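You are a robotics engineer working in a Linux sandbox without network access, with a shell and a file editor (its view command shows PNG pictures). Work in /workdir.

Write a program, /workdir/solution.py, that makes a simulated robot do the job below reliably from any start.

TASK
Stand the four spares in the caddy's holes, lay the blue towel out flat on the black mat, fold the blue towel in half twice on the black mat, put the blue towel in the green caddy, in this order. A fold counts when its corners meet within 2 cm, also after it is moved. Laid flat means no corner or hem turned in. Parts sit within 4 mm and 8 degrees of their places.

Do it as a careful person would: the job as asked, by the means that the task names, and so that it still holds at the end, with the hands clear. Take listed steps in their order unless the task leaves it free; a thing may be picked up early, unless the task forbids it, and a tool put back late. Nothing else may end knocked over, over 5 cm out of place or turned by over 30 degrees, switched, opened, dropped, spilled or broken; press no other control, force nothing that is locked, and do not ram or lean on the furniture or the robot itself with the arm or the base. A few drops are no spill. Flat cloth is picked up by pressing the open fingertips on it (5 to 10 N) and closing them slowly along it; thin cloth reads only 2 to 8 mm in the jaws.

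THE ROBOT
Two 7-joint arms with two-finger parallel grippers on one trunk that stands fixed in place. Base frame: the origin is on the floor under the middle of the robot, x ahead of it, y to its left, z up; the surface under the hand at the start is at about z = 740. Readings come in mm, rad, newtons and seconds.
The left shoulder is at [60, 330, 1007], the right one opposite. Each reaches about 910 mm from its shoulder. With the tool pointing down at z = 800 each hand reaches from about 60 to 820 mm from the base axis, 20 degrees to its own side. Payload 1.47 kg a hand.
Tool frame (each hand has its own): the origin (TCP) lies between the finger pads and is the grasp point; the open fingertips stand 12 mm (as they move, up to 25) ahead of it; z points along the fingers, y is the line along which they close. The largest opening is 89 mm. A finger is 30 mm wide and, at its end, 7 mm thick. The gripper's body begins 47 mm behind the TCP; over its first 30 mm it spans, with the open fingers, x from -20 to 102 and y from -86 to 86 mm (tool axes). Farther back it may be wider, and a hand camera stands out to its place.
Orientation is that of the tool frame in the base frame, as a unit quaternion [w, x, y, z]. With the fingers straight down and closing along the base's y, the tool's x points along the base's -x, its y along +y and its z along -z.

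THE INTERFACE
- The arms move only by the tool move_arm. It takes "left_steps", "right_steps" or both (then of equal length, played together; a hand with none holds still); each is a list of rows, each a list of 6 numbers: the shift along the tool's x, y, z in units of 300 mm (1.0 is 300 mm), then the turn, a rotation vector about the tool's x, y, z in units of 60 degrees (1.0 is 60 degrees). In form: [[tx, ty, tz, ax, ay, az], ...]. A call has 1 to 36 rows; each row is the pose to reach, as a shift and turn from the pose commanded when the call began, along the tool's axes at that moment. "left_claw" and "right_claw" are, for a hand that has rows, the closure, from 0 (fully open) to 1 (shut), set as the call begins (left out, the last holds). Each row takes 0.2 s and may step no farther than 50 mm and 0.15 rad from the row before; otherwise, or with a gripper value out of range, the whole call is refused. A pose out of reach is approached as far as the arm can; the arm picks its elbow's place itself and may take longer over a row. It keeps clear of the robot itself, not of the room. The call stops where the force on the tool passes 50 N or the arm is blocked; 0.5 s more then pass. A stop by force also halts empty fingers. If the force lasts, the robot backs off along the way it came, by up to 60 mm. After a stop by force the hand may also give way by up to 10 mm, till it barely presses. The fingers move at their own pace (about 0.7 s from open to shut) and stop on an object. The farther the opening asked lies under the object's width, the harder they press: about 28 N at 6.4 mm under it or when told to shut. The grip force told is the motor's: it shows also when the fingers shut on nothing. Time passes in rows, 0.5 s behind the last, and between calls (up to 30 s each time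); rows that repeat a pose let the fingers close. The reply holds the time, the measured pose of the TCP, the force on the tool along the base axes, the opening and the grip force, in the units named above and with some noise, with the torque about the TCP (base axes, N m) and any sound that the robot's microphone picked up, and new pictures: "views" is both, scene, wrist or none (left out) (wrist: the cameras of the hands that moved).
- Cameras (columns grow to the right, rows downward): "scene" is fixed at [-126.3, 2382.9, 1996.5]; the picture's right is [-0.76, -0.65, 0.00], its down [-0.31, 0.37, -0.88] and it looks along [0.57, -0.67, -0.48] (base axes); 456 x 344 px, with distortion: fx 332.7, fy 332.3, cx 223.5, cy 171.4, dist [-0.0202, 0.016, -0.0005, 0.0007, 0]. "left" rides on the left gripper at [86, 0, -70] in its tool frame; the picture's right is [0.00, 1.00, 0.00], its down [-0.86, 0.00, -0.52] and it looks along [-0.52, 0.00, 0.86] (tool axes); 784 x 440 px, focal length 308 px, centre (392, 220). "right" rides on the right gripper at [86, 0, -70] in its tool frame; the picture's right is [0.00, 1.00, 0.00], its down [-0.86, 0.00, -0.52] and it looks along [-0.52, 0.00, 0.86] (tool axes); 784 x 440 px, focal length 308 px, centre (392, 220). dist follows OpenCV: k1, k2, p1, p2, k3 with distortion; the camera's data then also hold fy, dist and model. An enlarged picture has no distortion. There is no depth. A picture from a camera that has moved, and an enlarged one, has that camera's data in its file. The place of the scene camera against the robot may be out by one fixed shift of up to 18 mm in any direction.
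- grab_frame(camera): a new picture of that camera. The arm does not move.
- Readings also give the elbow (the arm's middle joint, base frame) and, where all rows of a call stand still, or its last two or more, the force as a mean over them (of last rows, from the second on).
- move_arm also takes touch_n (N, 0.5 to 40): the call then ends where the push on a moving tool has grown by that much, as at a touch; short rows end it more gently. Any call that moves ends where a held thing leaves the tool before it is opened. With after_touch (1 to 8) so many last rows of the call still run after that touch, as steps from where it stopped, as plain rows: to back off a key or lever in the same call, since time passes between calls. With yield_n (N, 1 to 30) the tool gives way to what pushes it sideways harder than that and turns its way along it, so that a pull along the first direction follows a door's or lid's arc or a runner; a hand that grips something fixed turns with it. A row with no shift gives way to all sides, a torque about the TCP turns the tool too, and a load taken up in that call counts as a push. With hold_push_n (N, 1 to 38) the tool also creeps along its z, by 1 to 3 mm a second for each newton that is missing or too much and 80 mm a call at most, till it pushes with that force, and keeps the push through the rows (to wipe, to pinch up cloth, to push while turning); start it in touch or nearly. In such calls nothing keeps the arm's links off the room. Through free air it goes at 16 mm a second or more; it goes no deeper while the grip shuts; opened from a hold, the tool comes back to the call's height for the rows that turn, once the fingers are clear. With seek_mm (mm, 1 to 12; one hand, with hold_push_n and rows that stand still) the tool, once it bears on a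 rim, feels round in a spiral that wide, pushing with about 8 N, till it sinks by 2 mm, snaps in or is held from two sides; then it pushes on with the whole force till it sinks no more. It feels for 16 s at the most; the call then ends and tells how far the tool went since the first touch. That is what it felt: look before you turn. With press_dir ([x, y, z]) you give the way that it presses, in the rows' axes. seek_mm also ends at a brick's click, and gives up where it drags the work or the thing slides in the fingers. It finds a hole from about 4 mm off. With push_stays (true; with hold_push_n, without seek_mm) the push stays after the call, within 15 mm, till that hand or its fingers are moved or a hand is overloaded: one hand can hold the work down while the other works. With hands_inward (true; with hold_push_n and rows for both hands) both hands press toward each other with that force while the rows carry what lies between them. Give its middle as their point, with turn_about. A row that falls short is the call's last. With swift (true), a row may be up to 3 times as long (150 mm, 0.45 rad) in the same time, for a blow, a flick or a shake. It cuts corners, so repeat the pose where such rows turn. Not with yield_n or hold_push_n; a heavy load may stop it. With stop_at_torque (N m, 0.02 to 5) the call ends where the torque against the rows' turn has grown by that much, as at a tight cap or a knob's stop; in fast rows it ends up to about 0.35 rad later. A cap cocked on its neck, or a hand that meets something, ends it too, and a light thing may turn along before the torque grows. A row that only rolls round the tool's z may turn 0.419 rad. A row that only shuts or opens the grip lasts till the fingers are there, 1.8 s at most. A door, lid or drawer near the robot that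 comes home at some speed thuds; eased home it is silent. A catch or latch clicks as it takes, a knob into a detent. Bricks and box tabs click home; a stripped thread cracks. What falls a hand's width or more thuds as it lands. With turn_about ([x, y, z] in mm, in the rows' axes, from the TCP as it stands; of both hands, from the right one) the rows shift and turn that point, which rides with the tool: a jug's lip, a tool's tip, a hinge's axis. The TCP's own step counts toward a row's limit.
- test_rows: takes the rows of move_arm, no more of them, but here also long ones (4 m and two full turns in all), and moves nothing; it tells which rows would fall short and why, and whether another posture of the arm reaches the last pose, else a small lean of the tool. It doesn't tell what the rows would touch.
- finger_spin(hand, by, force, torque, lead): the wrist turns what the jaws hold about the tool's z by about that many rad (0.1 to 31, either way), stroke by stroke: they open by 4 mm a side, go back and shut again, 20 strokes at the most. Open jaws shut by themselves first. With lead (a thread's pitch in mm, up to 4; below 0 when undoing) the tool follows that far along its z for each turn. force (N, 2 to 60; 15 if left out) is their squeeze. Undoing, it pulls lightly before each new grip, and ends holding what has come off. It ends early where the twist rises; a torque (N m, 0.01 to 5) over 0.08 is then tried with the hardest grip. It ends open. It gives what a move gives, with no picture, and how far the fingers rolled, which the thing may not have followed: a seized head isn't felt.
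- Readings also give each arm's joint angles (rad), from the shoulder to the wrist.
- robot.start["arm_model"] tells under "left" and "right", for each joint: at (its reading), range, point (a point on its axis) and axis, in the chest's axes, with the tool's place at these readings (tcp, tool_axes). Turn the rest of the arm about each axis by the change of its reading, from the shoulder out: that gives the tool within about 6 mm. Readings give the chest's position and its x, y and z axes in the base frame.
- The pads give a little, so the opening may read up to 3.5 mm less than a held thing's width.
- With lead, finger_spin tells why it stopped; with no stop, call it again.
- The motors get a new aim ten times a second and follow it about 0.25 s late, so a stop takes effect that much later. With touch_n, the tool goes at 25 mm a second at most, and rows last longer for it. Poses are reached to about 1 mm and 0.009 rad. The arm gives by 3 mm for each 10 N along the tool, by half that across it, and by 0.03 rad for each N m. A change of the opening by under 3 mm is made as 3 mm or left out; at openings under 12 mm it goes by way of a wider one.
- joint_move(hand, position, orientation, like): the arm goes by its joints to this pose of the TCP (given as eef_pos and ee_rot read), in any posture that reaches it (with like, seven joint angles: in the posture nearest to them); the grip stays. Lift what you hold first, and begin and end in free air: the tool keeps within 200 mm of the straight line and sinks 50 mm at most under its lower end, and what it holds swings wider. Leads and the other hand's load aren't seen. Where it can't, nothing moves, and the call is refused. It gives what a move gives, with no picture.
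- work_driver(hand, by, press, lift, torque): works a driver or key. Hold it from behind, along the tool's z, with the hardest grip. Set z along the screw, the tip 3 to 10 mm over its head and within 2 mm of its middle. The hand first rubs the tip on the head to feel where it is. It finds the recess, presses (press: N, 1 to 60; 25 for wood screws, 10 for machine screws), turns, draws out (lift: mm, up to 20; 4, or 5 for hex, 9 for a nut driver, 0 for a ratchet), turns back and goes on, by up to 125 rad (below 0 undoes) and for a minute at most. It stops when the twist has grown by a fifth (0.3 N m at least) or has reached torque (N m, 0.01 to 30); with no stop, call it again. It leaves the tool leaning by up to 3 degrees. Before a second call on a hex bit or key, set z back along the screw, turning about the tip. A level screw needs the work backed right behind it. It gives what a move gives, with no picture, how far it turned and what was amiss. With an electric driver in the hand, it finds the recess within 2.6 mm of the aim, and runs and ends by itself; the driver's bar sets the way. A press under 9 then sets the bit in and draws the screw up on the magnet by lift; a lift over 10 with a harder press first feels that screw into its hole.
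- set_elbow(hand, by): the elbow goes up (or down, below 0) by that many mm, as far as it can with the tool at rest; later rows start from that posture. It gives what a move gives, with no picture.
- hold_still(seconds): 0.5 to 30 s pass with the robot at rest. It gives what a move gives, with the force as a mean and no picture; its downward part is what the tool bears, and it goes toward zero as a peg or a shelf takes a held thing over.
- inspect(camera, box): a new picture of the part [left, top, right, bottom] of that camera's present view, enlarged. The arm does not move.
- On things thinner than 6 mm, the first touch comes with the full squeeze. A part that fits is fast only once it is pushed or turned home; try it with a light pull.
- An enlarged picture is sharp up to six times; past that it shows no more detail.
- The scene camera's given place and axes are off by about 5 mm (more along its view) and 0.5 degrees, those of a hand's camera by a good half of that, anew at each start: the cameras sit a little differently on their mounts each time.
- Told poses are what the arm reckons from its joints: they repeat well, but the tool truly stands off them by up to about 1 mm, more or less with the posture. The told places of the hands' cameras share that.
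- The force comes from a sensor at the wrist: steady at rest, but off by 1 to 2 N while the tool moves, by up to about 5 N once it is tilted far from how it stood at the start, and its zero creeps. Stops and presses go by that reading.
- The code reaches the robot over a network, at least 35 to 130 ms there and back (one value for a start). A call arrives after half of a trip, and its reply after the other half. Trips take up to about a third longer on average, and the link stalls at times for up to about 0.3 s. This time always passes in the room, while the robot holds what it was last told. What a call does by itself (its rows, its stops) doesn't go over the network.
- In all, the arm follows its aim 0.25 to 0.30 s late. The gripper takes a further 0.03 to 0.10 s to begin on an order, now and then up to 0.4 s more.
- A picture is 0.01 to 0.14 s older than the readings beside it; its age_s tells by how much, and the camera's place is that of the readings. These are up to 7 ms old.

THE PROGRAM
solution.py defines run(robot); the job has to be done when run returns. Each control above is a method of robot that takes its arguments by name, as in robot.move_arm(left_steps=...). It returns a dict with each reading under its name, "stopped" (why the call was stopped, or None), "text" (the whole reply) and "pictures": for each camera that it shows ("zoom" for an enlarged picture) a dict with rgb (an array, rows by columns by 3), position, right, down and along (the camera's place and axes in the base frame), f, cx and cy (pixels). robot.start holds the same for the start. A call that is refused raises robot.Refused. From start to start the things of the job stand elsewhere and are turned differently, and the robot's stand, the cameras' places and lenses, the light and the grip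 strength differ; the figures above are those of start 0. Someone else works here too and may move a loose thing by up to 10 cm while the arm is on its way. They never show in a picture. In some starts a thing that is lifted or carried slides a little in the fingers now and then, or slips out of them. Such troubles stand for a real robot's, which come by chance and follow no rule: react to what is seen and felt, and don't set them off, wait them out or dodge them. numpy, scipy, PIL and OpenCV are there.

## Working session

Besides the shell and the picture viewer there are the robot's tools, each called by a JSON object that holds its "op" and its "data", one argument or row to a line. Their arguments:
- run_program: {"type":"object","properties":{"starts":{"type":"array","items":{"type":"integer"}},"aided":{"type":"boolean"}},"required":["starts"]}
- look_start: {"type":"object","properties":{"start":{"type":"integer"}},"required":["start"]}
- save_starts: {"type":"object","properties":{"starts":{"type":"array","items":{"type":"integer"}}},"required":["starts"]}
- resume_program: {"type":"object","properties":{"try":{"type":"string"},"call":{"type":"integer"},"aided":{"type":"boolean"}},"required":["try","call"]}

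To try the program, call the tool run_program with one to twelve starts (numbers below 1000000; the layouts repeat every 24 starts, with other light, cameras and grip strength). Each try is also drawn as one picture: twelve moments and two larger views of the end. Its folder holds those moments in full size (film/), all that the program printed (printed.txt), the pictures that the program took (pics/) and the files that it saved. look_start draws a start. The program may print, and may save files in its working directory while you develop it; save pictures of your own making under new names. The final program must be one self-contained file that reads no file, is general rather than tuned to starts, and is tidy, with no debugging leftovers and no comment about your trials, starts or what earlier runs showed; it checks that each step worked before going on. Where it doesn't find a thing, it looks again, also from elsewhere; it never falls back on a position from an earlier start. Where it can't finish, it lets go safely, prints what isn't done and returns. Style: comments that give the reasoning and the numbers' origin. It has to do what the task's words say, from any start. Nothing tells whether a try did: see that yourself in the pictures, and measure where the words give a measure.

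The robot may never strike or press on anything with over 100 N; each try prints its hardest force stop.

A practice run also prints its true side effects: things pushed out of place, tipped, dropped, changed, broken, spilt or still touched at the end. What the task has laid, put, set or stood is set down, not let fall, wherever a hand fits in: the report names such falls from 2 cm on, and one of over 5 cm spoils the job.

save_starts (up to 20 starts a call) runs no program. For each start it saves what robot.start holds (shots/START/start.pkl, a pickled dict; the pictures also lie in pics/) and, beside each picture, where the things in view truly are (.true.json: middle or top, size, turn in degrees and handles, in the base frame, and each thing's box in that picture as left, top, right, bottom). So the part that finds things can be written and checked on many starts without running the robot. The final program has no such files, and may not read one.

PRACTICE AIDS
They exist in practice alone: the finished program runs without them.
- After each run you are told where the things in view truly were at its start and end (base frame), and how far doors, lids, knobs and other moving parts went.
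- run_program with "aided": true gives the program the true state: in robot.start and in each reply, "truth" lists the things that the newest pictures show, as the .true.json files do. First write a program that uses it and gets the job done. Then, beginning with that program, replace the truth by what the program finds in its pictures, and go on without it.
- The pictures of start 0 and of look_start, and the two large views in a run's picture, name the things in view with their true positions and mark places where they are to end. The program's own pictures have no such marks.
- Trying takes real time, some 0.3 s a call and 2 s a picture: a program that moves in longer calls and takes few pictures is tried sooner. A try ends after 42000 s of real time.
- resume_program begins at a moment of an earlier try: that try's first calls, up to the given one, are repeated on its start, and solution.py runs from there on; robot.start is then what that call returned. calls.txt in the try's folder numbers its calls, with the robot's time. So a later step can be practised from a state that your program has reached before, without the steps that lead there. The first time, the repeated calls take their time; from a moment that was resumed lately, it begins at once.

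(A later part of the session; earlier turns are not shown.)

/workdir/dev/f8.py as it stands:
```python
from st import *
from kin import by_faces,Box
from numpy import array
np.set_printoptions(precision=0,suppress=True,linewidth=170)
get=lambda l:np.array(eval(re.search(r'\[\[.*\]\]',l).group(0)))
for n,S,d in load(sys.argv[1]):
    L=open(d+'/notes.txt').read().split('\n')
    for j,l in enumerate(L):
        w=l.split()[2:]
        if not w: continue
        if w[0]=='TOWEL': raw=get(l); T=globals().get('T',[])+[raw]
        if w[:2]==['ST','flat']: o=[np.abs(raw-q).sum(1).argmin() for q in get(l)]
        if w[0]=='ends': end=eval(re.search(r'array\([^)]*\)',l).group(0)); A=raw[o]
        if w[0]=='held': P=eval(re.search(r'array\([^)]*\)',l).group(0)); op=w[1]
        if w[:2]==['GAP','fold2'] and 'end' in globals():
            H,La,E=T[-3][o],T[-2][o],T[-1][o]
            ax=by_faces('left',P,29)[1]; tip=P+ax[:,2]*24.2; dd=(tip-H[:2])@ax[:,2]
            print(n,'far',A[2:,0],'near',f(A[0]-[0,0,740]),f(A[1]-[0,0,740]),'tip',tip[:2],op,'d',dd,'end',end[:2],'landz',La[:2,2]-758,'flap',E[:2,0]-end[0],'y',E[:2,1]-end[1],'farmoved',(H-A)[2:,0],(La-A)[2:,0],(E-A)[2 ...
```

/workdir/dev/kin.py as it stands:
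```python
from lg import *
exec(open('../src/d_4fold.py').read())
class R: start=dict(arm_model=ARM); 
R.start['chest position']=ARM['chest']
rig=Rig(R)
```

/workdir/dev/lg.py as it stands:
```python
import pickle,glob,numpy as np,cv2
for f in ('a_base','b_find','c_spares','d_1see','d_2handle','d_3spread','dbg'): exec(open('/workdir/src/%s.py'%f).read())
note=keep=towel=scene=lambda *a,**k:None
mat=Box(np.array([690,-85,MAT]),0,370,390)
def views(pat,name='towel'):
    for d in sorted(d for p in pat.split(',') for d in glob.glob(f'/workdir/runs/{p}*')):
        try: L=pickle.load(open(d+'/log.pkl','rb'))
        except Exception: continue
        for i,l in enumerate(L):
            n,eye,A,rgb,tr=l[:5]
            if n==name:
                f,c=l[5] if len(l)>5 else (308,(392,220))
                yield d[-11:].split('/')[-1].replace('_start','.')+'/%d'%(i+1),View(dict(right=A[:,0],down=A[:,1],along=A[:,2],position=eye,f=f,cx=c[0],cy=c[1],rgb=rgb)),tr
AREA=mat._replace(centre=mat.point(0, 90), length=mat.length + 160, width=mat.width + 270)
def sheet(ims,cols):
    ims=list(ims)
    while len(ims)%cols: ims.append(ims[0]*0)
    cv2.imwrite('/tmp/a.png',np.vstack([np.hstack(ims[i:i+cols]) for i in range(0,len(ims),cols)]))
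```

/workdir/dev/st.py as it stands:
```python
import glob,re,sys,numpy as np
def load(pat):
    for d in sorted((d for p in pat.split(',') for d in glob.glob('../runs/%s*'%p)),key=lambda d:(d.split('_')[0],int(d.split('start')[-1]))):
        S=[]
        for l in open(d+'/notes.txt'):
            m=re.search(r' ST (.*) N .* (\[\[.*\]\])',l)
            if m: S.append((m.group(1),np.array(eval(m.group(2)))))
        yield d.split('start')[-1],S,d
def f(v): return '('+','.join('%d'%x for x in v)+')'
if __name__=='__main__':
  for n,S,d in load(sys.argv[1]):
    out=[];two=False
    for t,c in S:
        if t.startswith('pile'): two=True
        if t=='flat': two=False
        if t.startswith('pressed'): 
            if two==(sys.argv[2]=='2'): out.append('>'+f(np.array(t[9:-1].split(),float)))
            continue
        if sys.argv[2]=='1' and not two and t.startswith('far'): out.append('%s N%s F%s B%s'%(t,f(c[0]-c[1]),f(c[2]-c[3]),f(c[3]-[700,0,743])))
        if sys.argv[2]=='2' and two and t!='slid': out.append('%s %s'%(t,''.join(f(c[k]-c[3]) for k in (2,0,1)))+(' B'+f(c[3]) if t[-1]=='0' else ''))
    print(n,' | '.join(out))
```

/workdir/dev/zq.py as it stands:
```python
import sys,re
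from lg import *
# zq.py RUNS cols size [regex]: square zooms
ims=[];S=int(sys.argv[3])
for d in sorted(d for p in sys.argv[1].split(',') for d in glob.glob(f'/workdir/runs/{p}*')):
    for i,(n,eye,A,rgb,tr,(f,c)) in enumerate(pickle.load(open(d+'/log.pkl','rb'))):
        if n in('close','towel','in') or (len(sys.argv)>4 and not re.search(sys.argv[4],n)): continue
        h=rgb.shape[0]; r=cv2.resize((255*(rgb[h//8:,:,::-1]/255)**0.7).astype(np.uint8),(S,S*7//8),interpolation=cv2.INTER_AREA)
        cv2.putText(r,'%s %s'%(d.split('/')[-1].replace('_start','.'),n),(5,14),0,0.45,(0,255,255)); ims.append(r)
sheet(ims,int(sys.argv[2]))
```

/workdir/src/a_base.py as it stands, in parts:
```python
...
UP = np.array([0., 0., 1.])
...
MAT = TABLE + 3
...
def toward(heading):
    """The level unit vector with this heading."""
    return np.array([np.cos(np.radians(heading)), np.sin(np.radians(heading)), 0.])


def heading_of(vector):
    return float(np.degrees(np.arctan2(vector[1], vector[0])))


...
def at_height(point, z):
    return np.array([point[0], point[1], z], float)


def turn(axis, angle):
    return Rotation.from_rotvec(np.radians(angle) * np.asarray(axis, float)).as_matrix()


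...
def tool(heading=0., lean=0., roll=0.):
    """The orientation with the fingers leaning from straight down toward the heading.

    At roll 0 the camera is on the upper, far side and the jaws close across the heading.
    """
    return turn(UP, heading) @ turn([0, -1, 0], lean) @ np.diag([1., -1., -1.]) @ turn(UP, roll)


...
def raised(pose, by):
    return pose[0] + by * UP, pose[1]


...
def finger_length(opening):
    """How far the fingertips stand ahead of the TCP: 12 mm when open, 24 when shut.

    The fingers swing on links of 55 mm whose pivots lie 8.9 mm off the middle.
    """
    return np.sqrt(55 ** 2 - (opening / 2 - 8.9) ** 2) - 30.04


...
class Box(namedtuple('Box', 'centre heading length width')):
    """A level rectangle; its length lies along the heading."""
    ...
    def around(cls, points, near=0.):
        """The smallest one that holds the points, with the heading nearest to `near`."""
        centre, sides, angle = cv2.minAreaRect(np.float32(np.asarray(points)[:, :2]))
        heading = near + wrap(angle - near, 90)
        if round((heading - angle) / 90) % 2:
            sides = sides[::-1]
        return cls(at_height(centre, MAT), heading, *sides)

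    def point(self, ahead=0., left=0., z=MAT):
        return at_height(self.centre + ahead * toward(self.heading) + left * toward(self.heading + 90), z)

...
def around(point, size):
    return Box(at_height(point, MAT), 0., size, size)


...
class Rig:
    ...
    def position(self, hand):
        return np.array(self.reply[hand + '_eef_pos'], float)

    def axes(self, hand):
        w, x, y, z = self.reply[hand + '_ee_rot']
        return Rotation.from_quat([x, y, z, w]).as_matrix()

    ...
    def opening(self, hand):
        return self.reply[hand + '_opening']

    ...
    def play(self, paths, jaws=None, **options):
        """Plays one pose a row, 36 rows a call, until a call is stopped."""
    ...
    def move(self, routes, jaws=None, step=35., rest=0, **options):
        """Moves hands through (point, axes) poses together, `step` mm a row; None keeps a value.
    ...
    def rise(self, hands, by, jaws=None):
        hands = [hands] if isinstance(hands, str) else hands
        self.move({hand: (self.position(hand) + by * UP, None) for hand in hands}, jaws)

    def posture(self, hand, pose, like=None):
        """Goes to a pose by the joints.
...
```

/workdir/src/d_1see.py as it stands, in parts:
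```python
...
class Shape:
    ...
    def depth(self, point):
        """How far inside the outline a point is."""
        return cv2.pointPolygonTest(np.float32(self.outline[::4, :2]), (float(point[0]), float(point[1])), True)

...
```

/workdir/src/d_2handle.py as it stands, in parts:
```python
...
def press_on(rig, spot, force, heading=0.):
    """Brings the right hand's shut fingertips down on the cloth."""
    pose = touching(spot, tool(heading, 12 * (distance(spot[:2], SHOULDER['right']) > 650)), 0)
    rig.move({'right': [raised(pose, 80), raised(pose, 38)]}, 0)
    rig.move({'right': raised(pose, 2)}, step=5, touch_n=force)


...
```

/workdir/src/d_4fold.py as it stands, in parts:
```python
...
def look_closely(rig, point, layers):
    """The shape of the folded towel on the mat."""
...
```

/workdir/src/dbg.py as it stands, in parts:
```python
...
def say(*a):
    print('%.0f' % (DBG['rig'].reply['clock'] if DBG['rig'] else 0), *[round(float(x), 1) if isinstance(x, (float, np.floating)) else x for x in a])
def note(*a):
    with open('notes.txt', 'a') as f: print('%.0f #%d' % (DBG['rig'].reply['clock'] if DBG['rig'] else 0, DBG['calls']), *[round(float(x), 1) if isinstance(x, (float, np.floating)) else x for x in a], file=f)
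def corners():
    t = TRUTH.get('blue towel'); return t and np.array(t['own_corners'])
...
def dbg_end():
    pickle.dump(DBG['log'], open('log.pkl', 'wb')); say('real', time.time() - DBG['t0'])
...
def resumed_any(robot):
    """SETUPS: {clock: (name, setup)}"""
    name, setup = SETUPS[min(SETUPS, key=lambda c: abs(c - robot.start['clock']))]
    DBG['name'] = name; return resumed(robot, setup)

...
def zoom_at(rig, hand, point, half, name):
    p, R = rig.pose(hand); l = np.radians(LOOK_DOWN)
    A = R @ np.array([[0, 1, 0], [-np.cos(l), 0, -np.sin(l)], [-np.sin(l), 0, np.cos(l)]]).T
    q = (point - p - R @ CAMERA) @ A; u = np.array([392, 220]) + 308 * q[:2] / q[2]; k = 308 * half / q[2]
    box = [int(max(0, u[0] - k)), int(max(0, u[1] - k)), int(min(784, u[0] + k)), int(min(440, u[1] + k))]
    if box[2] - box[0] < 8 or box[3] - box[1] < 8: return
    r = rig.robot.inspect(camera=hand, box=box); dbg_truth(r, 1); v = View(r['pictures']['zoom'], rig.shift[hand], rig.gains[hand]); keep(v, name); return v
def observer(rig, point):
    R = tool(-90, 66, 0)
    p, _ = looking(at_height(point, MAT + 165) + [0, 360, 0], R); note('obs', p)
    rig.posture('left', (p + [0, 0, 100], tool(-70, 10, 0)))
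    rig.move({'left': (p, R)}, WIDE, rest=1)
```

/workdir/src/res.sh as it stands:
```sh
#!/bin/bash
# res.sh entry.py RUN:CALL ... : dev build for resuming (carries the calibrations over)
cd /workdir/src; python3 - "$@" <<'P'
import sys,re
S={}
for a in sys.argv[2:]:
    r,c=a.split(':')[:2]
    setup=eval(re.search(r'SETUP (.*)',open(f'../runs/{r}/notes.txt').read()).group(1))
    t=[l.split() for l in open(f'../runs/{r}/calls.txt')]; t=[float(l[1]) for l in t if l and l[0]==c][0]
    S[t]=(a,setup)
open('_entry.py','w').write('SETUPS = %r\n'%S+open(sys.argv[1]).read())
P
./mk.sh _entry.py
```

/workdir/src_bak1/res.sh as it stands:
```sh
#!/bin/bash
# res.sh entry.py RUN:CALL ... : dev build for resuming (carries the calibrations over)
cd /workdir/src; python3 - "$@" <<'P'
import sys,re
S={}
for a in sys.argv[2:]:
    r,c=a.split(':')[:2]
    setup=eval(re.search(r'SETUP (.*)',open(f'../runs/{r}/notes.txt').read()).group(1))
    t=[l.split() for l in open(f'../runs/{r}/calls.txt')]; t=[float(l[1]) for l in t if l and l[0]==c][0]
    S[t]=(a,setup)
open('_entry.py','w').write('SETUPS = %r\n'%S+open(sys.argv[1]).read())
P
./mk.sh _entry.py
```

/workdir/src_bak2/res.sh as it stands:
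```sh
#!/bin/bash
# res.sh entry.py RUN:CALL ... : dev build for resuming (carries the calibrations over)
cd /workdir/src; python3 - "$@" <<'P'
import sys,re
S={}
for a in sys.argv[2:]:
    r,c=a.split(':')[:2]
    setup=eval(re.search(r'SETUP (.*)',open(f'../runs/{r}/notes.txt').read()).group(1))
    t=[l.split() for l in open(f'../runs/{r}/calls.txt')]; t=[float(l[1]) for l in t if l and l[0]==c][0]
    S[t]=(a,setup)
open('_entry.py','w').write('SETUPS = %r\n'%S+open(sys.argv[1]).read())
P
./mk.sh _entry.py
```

View /tmp/a.png

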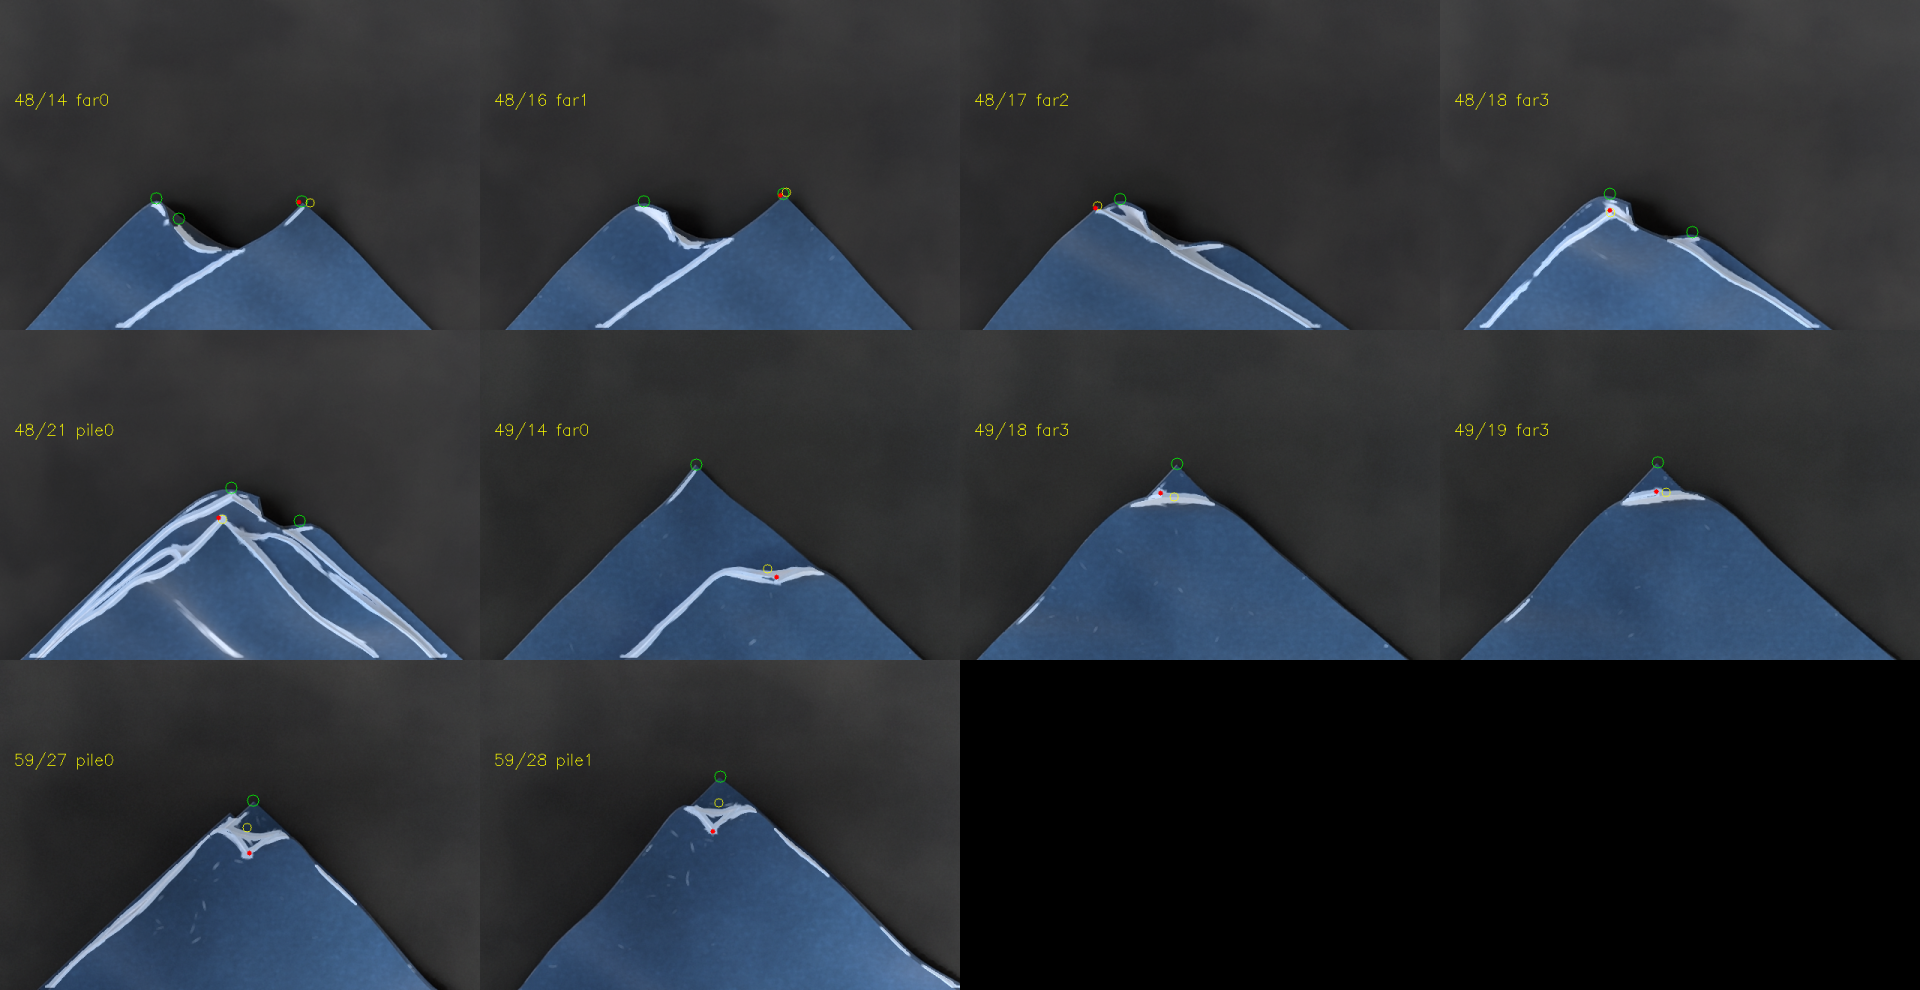

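```bash
cd /workdir/src; grep -q "def observer" dbg.py || sed -n '1,5p' x4.py >> dbg.py; tail -6 dbg.py; ./res.sh x5.py 100_start71:258 100_start68:359 100_start67:358 100_start64:402 100_start69:502
```

```text
    r = rig.robot.inspect(camera=hand, box=box); dbg_truth(r, 1); v = View(r['pictures']['zoom'], rig.shift[hand], rig.gains[hand]); keep(v, name); return v
def observer(rig, point):
    R = tool(-90, 66, 0)
    p, _ = looking(at_height(point, MAT + 165) + [0, 360, 0], R); note('obs', p)
    rig.posture('left', (p + [0, 0, 100], tool(-70, 10, 0)))
    rig.move({'left': (p, R)}, WIDE, rest=1)
```

{"op": "resume_program", "data": {
  "try": "100_start71",
  "call": 258,
  "aided": true
}}

```text
start 71: the program ran to its end; ended at 489 s after 27 calls; force stops 0; side effects: shop towel is still touched; picture: runs/103_start71/film.png
truly, at the start (base frame, mm): grease pot middle [605.0, -60.0, 770.0], turned -112.0 degrees; oil phial middle [683.0, -120.0, 785.0], turned -62.0 degrees; plug carton middle [679.0, -190.0, 780.0], turned -114.0 degrees; tube spanner middle [659.0, -234.0, 778.0], turned -102.0 degrees; blue towel middle [727.0, 218.0, 759.0], its own corners [[699.0, 221.0, 741.0], [672.0, 152.0, 765.0], [665.0, 182.0, 772.0], [830.0, 277.0, 741.0]], 23% lying open; black mat top [690.0, -85.0, 743.0], turned -90.0 degrees; green caddy top [648.0, -405.0, 744.0], turned -90.0 degrees; green caddy middle [675.0, -405.0, 757.0], turned -90.0 degrees
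truly, at the end (base frame, mm): grease pot middle [796.0, -341.0, 771.0], turned -122.0 degrees; oil phial middle [795.0, -390.0, 786.0], turned -72.0 degrees; plug carton middle [796.0, -434.0, 781.0], turned -180.0 degrees; tube spanner middle [794.0, -475.0, 779.0], turned -172.0 degrees; blue towel middle [607.0, -70.0, 750.0], its own corners [[677.0, 12.0, 747.0], [654.0, 7.0, 751.0], [652.0, 8.0, 753.0], [679.0, 14.0, 745.0]], 26% lying open; black mat top [690.0, -85.0, 743.0], turned -90.0 degrees; green caddy top [648.0, -405.0, 744.0], turned -90.0 degrees; green caddy middle [675.0, -405.0, 757.0], turned -90.0 degrees
489 10.5 [[12.0, 2.0, -2.0], [-12.0, -3.0, 2.0], [-14.0, -2.0, 4.0], [14.0, 4.0, -4.0]]
489 ['fold2 10/7', 'down 10/7', '(4, 0) 10/7', '(9, 10) 10/6', '(18, 20) 10/6', '(30, 26) 10/6', '(33, 10) 10/6', 'shut 10.5 13/9', 'pulled 28/27']
489 real 1044.7
```

{"op": "resume_program", "data": {
  "try": "100_start68",
  "call": 359,
  "aided": true
}}

```text
start 68: the program ran to its end; ended at 654 s after 27 calls; force stops 0; side effects: none; picture: runs/104_start68/film.png
truly, at the start (base frame, mm): grease pot middle [593.0, -143.0, 770.0], turned -111.0 degrees; oil phial middle [715.0, -130.0, 785.0], turned -65.0 degrees; plug carton middle [743.0, -186.0, 780.0], turned -61.0 degrees; tube spanner middle [590.0, -204.0, 778.0], turned -57.0 degrees; blue towel middle [727.0, 218.0, 759.0], its own corners [[699.0, 221.0, 741.0], [672.0, 152.0, 765.0], [665.0, 182.0, 772.0], [830.0, 277.0, 741.0]], 23% lying open; black mat top [690.0, -85.0, 743.0], turned -90.0 degrees; green caddy top [648.0, -405.0, 744.0], turned -90.0 degrees
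truly, at the end (base frame, mm): grease pot middle [796.0, -342.0, 771.0], turned -122.0 degrees; oil phial middle [796.0, -391.0, 786.0], turned -79.0 degrees; tube spanner middle [794.0, -474.0, 779.0], turned -87.0 degrees; blue towel middle [644.0, -71.0, 748.0], its own corners [[699.0, 11.0, 752.0], [703.0, 14.0, 745.0], [709.0, 13.0, 747.0], [719.0, 1.0, 753.0]], 27% lying open; black mat top [690.0, -85.0, 743.0], turned -90.0 degrees; green caddy top [648.0, -405.0, 744.0], turned -90.0 degrees; green caddy middle [675.0, -405.0, 757.0], turned -90.0 degrees
654 0.0 [[-8.0, 1.0, 3.0], [-4.0, 4.0, -4.0], [2.0, 3.0, -2.0], [12.0, -9.0, 4.0]]
654 ['fold2 23/22', 'down 23/22', '(4, 0) 23/22', '(9, 10) 23/22', '(18, 20) 23/22', '(30, 26) 22/21', '(33, 10) 22/21', 'shut 0.0 22/21', 'pulled 22/22']
654 real 1444.6
```

```bash
cd /workdir/dev; python3 zq.py 103,104 4 420; grep -h " dz " ../runs/10[34]*/notes.txt
```

```text
472 #9 dz -0.3 [-0.4, -0.7, 0.4]
638 #9 dz 0.7 [0.0, 0.0, 1.2]
```

View /tmp/a.png

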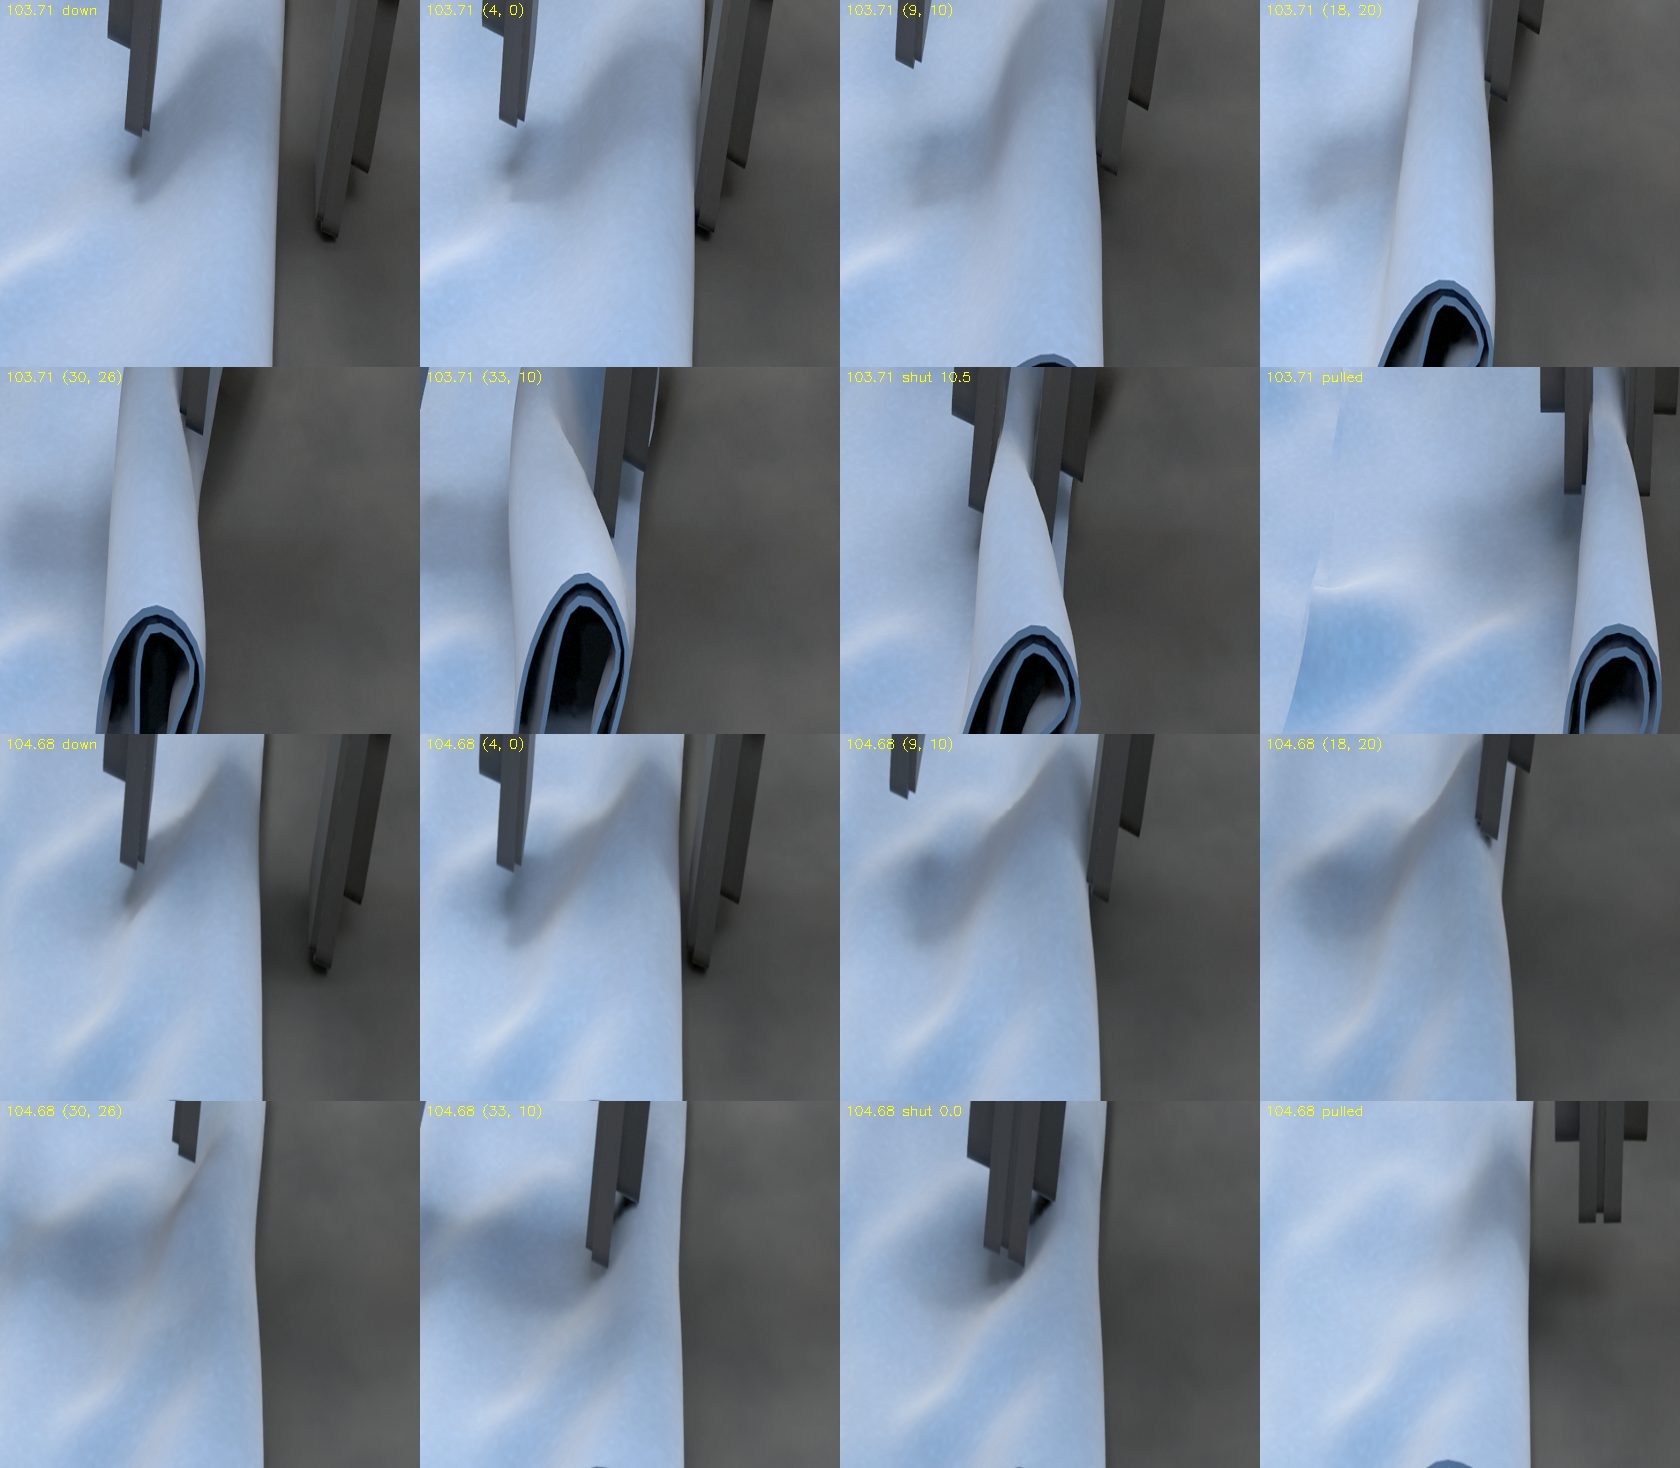

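```bash
cd /workdir/dev; python3 f8.py 100; cd ../src; cat > x6.py <<'E'

def scrape3(rig, edge, inward, see, bite, tilts, force, back=8):
    os = np.linspace(bite + back, 0, len(tilts))
    def ax(t): return turn(np.cross(inward, UP), t) @ tool(heading_of(inward) - 90)
    def pin(axes, o): return axes @ [0, np.sign(axes[:, 1] @ inward) * o / 2, finger_length(o)]
    pose = at_height(edge + bite * inward, MAT + 3) - pin(ax(tilts[0]), os[0]), ax(tilts[0])
    rig.move({'right': [raised(pose, 70), raised(pose, 30)]}, os[0], rest=2)
    rig.move({'right': raised(pose, 0)}, step=5, touch_n=4)
    def press(opening, p): rig.play({'right': [p] * 2}, opening, hold_push_n=force)
    press(None, rig.pose('right')); see('down')
    for o, n, t in zip(os, os[1:], tilts[1:]):
        P = rig.position('right') + pin(rig.axes('right'), o)
        press(None, (P - pin(ax(t), n), ax(t))); press(n, rig.pose('right'))
        note('pin', n, rig.position('right') + pin(rig.axes('right'), rig.opening('right')) - edge, rig.reply['right_ft_force'])
        if 5 < n < 20: see('%d' % n)
    see('shut %.1f' % rig.opening('right'))

def run(robot):
    rig, bench = resumed_any(robot)
    try:
        shape = look_closely(rig, np.array([645., -80]), 4); pile = Box.around(shape.outline)
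        side = pile.point(-pile.length / 2); inward = toward(pile.heading); side = side - shape.depth(side) * inward
        observer(rig, side)
        rig.posture('right', (pile.point(-60, 0, MAT + 150), tool(-90)))
        def see(tag): zoom_at(rig, 'left', side + [10, 30, 10], 44, tag)
        c0 = corners()
        if FLATTEN:
            press_on(rig, side + 5 * inward, 20, pile.heading - 90); see('flat'); rig.rise('right', 50); see('after'); side = side - 2 * inward
        scrape3(rig, side, inward, see, *ARGS)
        rig.move({'right': (at_height(rig.position('right') - 55 * inward, MAT + 44), tool(pile.heading - 90))}, step=10); see('pulled')
        d = (corners() - c0)[np.argsort(c0[:, 2]), 0]; say('RESULT', rig.opening('right'), d - d[0], d[0])
    except Setback as e: say('SETBACK', e)
    finally: dbg_end()
E
cat > v.sh <<'E'
#!/bin/bash
# v.sh entry.py 'python settings'
cd /workdir/src; (cat $1; echo; echo "$2") > _v.py; ./res.sh _v.py 100_start71:258 100_start68:359 100_start67:358 100_start64:402 100_start69:502
E
chmod +x v.sh; ./v.sh x6.py 'FLATTEN=0; ARGS=(13,(12,14,16,18),6)'
```

```text
64 far [697 698] near (463,3,-10) (457,0,-29) tip [465.  -8.] [2.3, d [13. 21.] end [663.  -8.] landz [11 22] flap [25. 29.] y [7. 6.] farmoved [ 0 -1] [3 0] [2 0] x [  0   1 -10  -6]
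66 far [723 735] near (471,31,-2) (486,36,2) tip [470.  21.] [1.6, d [ 2. -7.] end [709.  -7.] landz [-4 23] flap [   8. -116.] y [ 11. -47.] farmoved [-3 -1] [-2 -1] [-3 -1] x [   0  -14  -17 -141]
67 far [702 703] near (455,0,-14) (459,3,-22) tip [465.  -9.] [2.5, d [17. 18.] end [673.  -1.] landz [15 18] flap [23. 19.] y [8. 8.] farmoved [0 0] [0 1] [0 0] x [  0  -1  -7 -11]
68 far [701 705] near (460,6,-24) (466,9,-23) tip [465.  -4.] [3.0, d [24. 18.] end [672.  -2.] landz [22 16] flap [37. 22.] y [4. 9.] farmoved [-5 -2] [-2 -2] [-2 -2] x [ 0 -4  6 -9]
69 far [702 705] near (458,6,-17) (470,10,-23) tip [466.  -3.] [2.4, d [24. 16.] end [672.  -6.] landz [22 16] flap [35. 25.] y [ 9. 14.] farmoved [-5 -2] [-4 -4] [-3 -2] x [ 0 -4  4 -6]
71 far [710 712] near (458,16,-3) (459,16,-9) tip [464.   2.] [2.4, d [12. 13.] end [689.  -4.] landz [ 9 10] flap [19. 18.] y [11. 11.] farmoved [-1 -1] [1 0] [1 0] x [ 0 -1 -4 -5]
```

{"op": "resume_program", "data": {
  "try": "100_start71",
  "call": 258,
  "aided": true
}}

```text
start 71: the program ran to its end; ended at 486 s after 22 calls; force stops 0; side effects: shop towel is still touched; picture: runs/105_start71/film.png
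truly, at the start (base frame, mm): grease pot middle [605.0, -60.0, 770.0], turned -112.0 degrees; oil phial middle [683.0, -120.0, 785.0], turned -62.0 degrees; plug carton middle [679.0, -190.0, 780.0], turned -114.0 degrees; tube spanner middle [659.0, -234.0, 778.0], turned -102.0 degrees; blue towel middle [727.0, 218.0, 759.0], its own corners [[699.0, 221.0, 741.0], [672.0, 152.0, 765.0], [665.0, 182.0, 772.0], [830.0, 277.0, 741.0]], 23% lying open; black mat top [690.0, -85.0, 743.0], turned -90.0 degrees; green caddy top [648.0, -405.0, 744.0], turned -90.0 degrees; green caddy middle [675.0, -405.0, 757.0], turned -90.0 degrees
truly, at the end (base frame, mm): grease pot middle [796.0, -341.0, 771.0], turned -122.0 degrees; oil phial middle [795.0, -390.0, 786.0], turned -72.0 degrees; blue towel middle [587.0, -71.0, 749.0], its own corners [[659.0, 6.0, 747.0], [644.0, 5.0, 752.0], [644.0, 6.0, 754.0], [661.0, 9.0, 745.0]], 26% lying open; black mat top [690.0, -85.0, 743.0], turned -90.0 degrees; green caddy top [648.0, -405.0, 744.0], turned -90.0 degrees; green caddy middle [675.0, -405.0, 757.0], turned -90.0 degrees
486 RESULT 4.1 [  0.  -1. -13. -12.] -51.0
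486 real 118.0
```

```bash
cd /workdir/src; ./v.sh x6.py 'FLATTEN=1; ARGS=(24,(7,9,13,18,22),12)'
```

```text
(no output)
```

{"op": "resume_program", "data": {
  "try": "100_start71",
  "call": 258,
  "aided": true
}}

```text
start 71: the program ran to its end; ended at 495 s after 29 calls; force stops 0; side effects: shop towel is still touched; picture: runs/106_start71/film.png
truly, at the start (base frame, mm): grease pot middle [605.0, -60.0, 770.0], turned -112.0 degrees; oil phial middle [683.0, -120.0, 785.0], turned -62.0 degrees; plug carton middle [679.0, -190.0, 780.0], turned -114.0 degrees; tube spanner middle [659.0, -234.0, 778.0], turned -102.0 degrees; blue towel middle [727.0, 218.0, 759.0], its own corners [[699.0, 221.0, 741.0], [672.0, 152.0, 765.0], [665.0, 182.0, 772.0], [830.0, 277.0, 741.0]], 23% lying open; black mat top [690.0, -85.0, 743.0], turned -90.0 degrees; green caddy top [648.0, -405.0, 744.0], turned -90.0 degrees; green caddy middle [675.0, -405.0, 757.0], turned -90.0 degrees
truly, at the end (base frame, mm): grease pot middle [796.0, -341.0, 771.0], turned -122.0 degrees; oil phial middle [795.0, -390.0, 786.0], turned -72.0 degrees; blue towel middle [587.0, -71.0, 749.0], its own corners [[656.0, 10.0, 747.0], [641.0, 5.0, 753.0], [639.0, 8.0, 753.0], [657.0, 12.0, 745.0]], 25% lying open; black mat top [690.0, -85.0, 743.0], turned -90.0 degrees; green caddy top [648.0, -405.0, 744.0], turned -90.0 degrees; green caddy middle [675.0, -405.0, 757.0], turned -90.0 degrees
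494 RESULT 4.3 [  0.   0. -12. -13.] -55.0
494 real 114.5
```

{"op": "resume_program", "data": {
  "try": "100_start68",
  "call": 359,
  "aided": true
}}

```text
start 68: the program ran to its end; ended at 659 s after 29 calls; force stops 0; side effects: shop towel is still touched; picture: runs/107_start68/film.png
truly, at the start (base frame, mm): grease pot middle [593.0, -143.0, 770.0], turned -111.0 degrees; oil phial middle [715.0, -130.0, 785.0], turned -65.0 degrees; plug carton middle [743.0, -186.0, 780.0], turned -61.0 degrees; tube spanner middle [590.0, -204.0, 778.0], turned -57.0 degrees; blue towel middle [727.0, 218.0, 759.0], its own corners [[699.0, 221.0, 741.0], [672.0, 152.0, 765.0], [665.0, 182.0, 772.0], [830.0, 277.0, 741.0]], 23% lying open; black mat top [690.0, -85.0, 743.0], turned -90.0 degrees; green caddy top [648.0, -405.0, 744.0], turned -90.0 degrees
truly, at the end (base frame, mm): grease pot middle [796.0, -342.0, 771.0], turned -122.0 degrees; oil phial middle [796.0, -391.0, 786.0], turned -79.0 degrees; blue towel middle [582.0, -69.0, 750.0], its own corners [[627.0, 13.0, 751.0], [642.0, 18.0, 746.0], [645.0, 17.0, 748.0], [649.0, 5.0, 756.0]], 24% lying open; black mat top [690.0, -85.0, 743.0], turned -90.0 degrees; green caddy middle [675.0, -405.0, 757.0], turned -90.0 degrees
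659 RESULT 3.3 [  0.  -3. -11. -14.] -61.0
659 real 120.8
```

```bash
cd /workdir/dev; python3 zq.py 105,106,107 5 380; grep -h " pin " ../runs/10[567]*/notes.txt
```

```text
474 #13 pin 14.0 [15.8 -0.1  5.1] [0.8, -0.2, 3.9]
476 #16 pin 7.0 [15.3  0.4  5.1] [-2.1, -0.8, 6.1]
484 #19 pin 0.0 [17.1  0.5  5.3] [-3.5, -0.8, 5.2]
479 #18 pin 24.0 [24.4  0.9  5.1] [-5.5, -2.0, 10.1]
482 #20 pin 16.0 [22.4  1.1  4.9] [-8.0, -2.0, 10.3]
485 #23 pin 8.0 [23.7  0.8  4.2] [-5.9, -0.6, 8.8]
492 #26 pin 0.0 [26.4  1.   4.7] [-7.3, -1.3, 9.9]
645 #18 pin 24.0 [21.9  0.8  5.7] [-8.9, -2.0, 11.4]
647 #20 pin 16.0 [22.   0.8  5.8] [-7.4, -0.8, 9.7]
650 #23 pin 8.0 [23.6  0.3  5.6] [-6.9, -1.6, 10.2]
657 #26 pin 0.0 [26.6 -0.   6.2] [-6.8, 0.0, 8.6]
```

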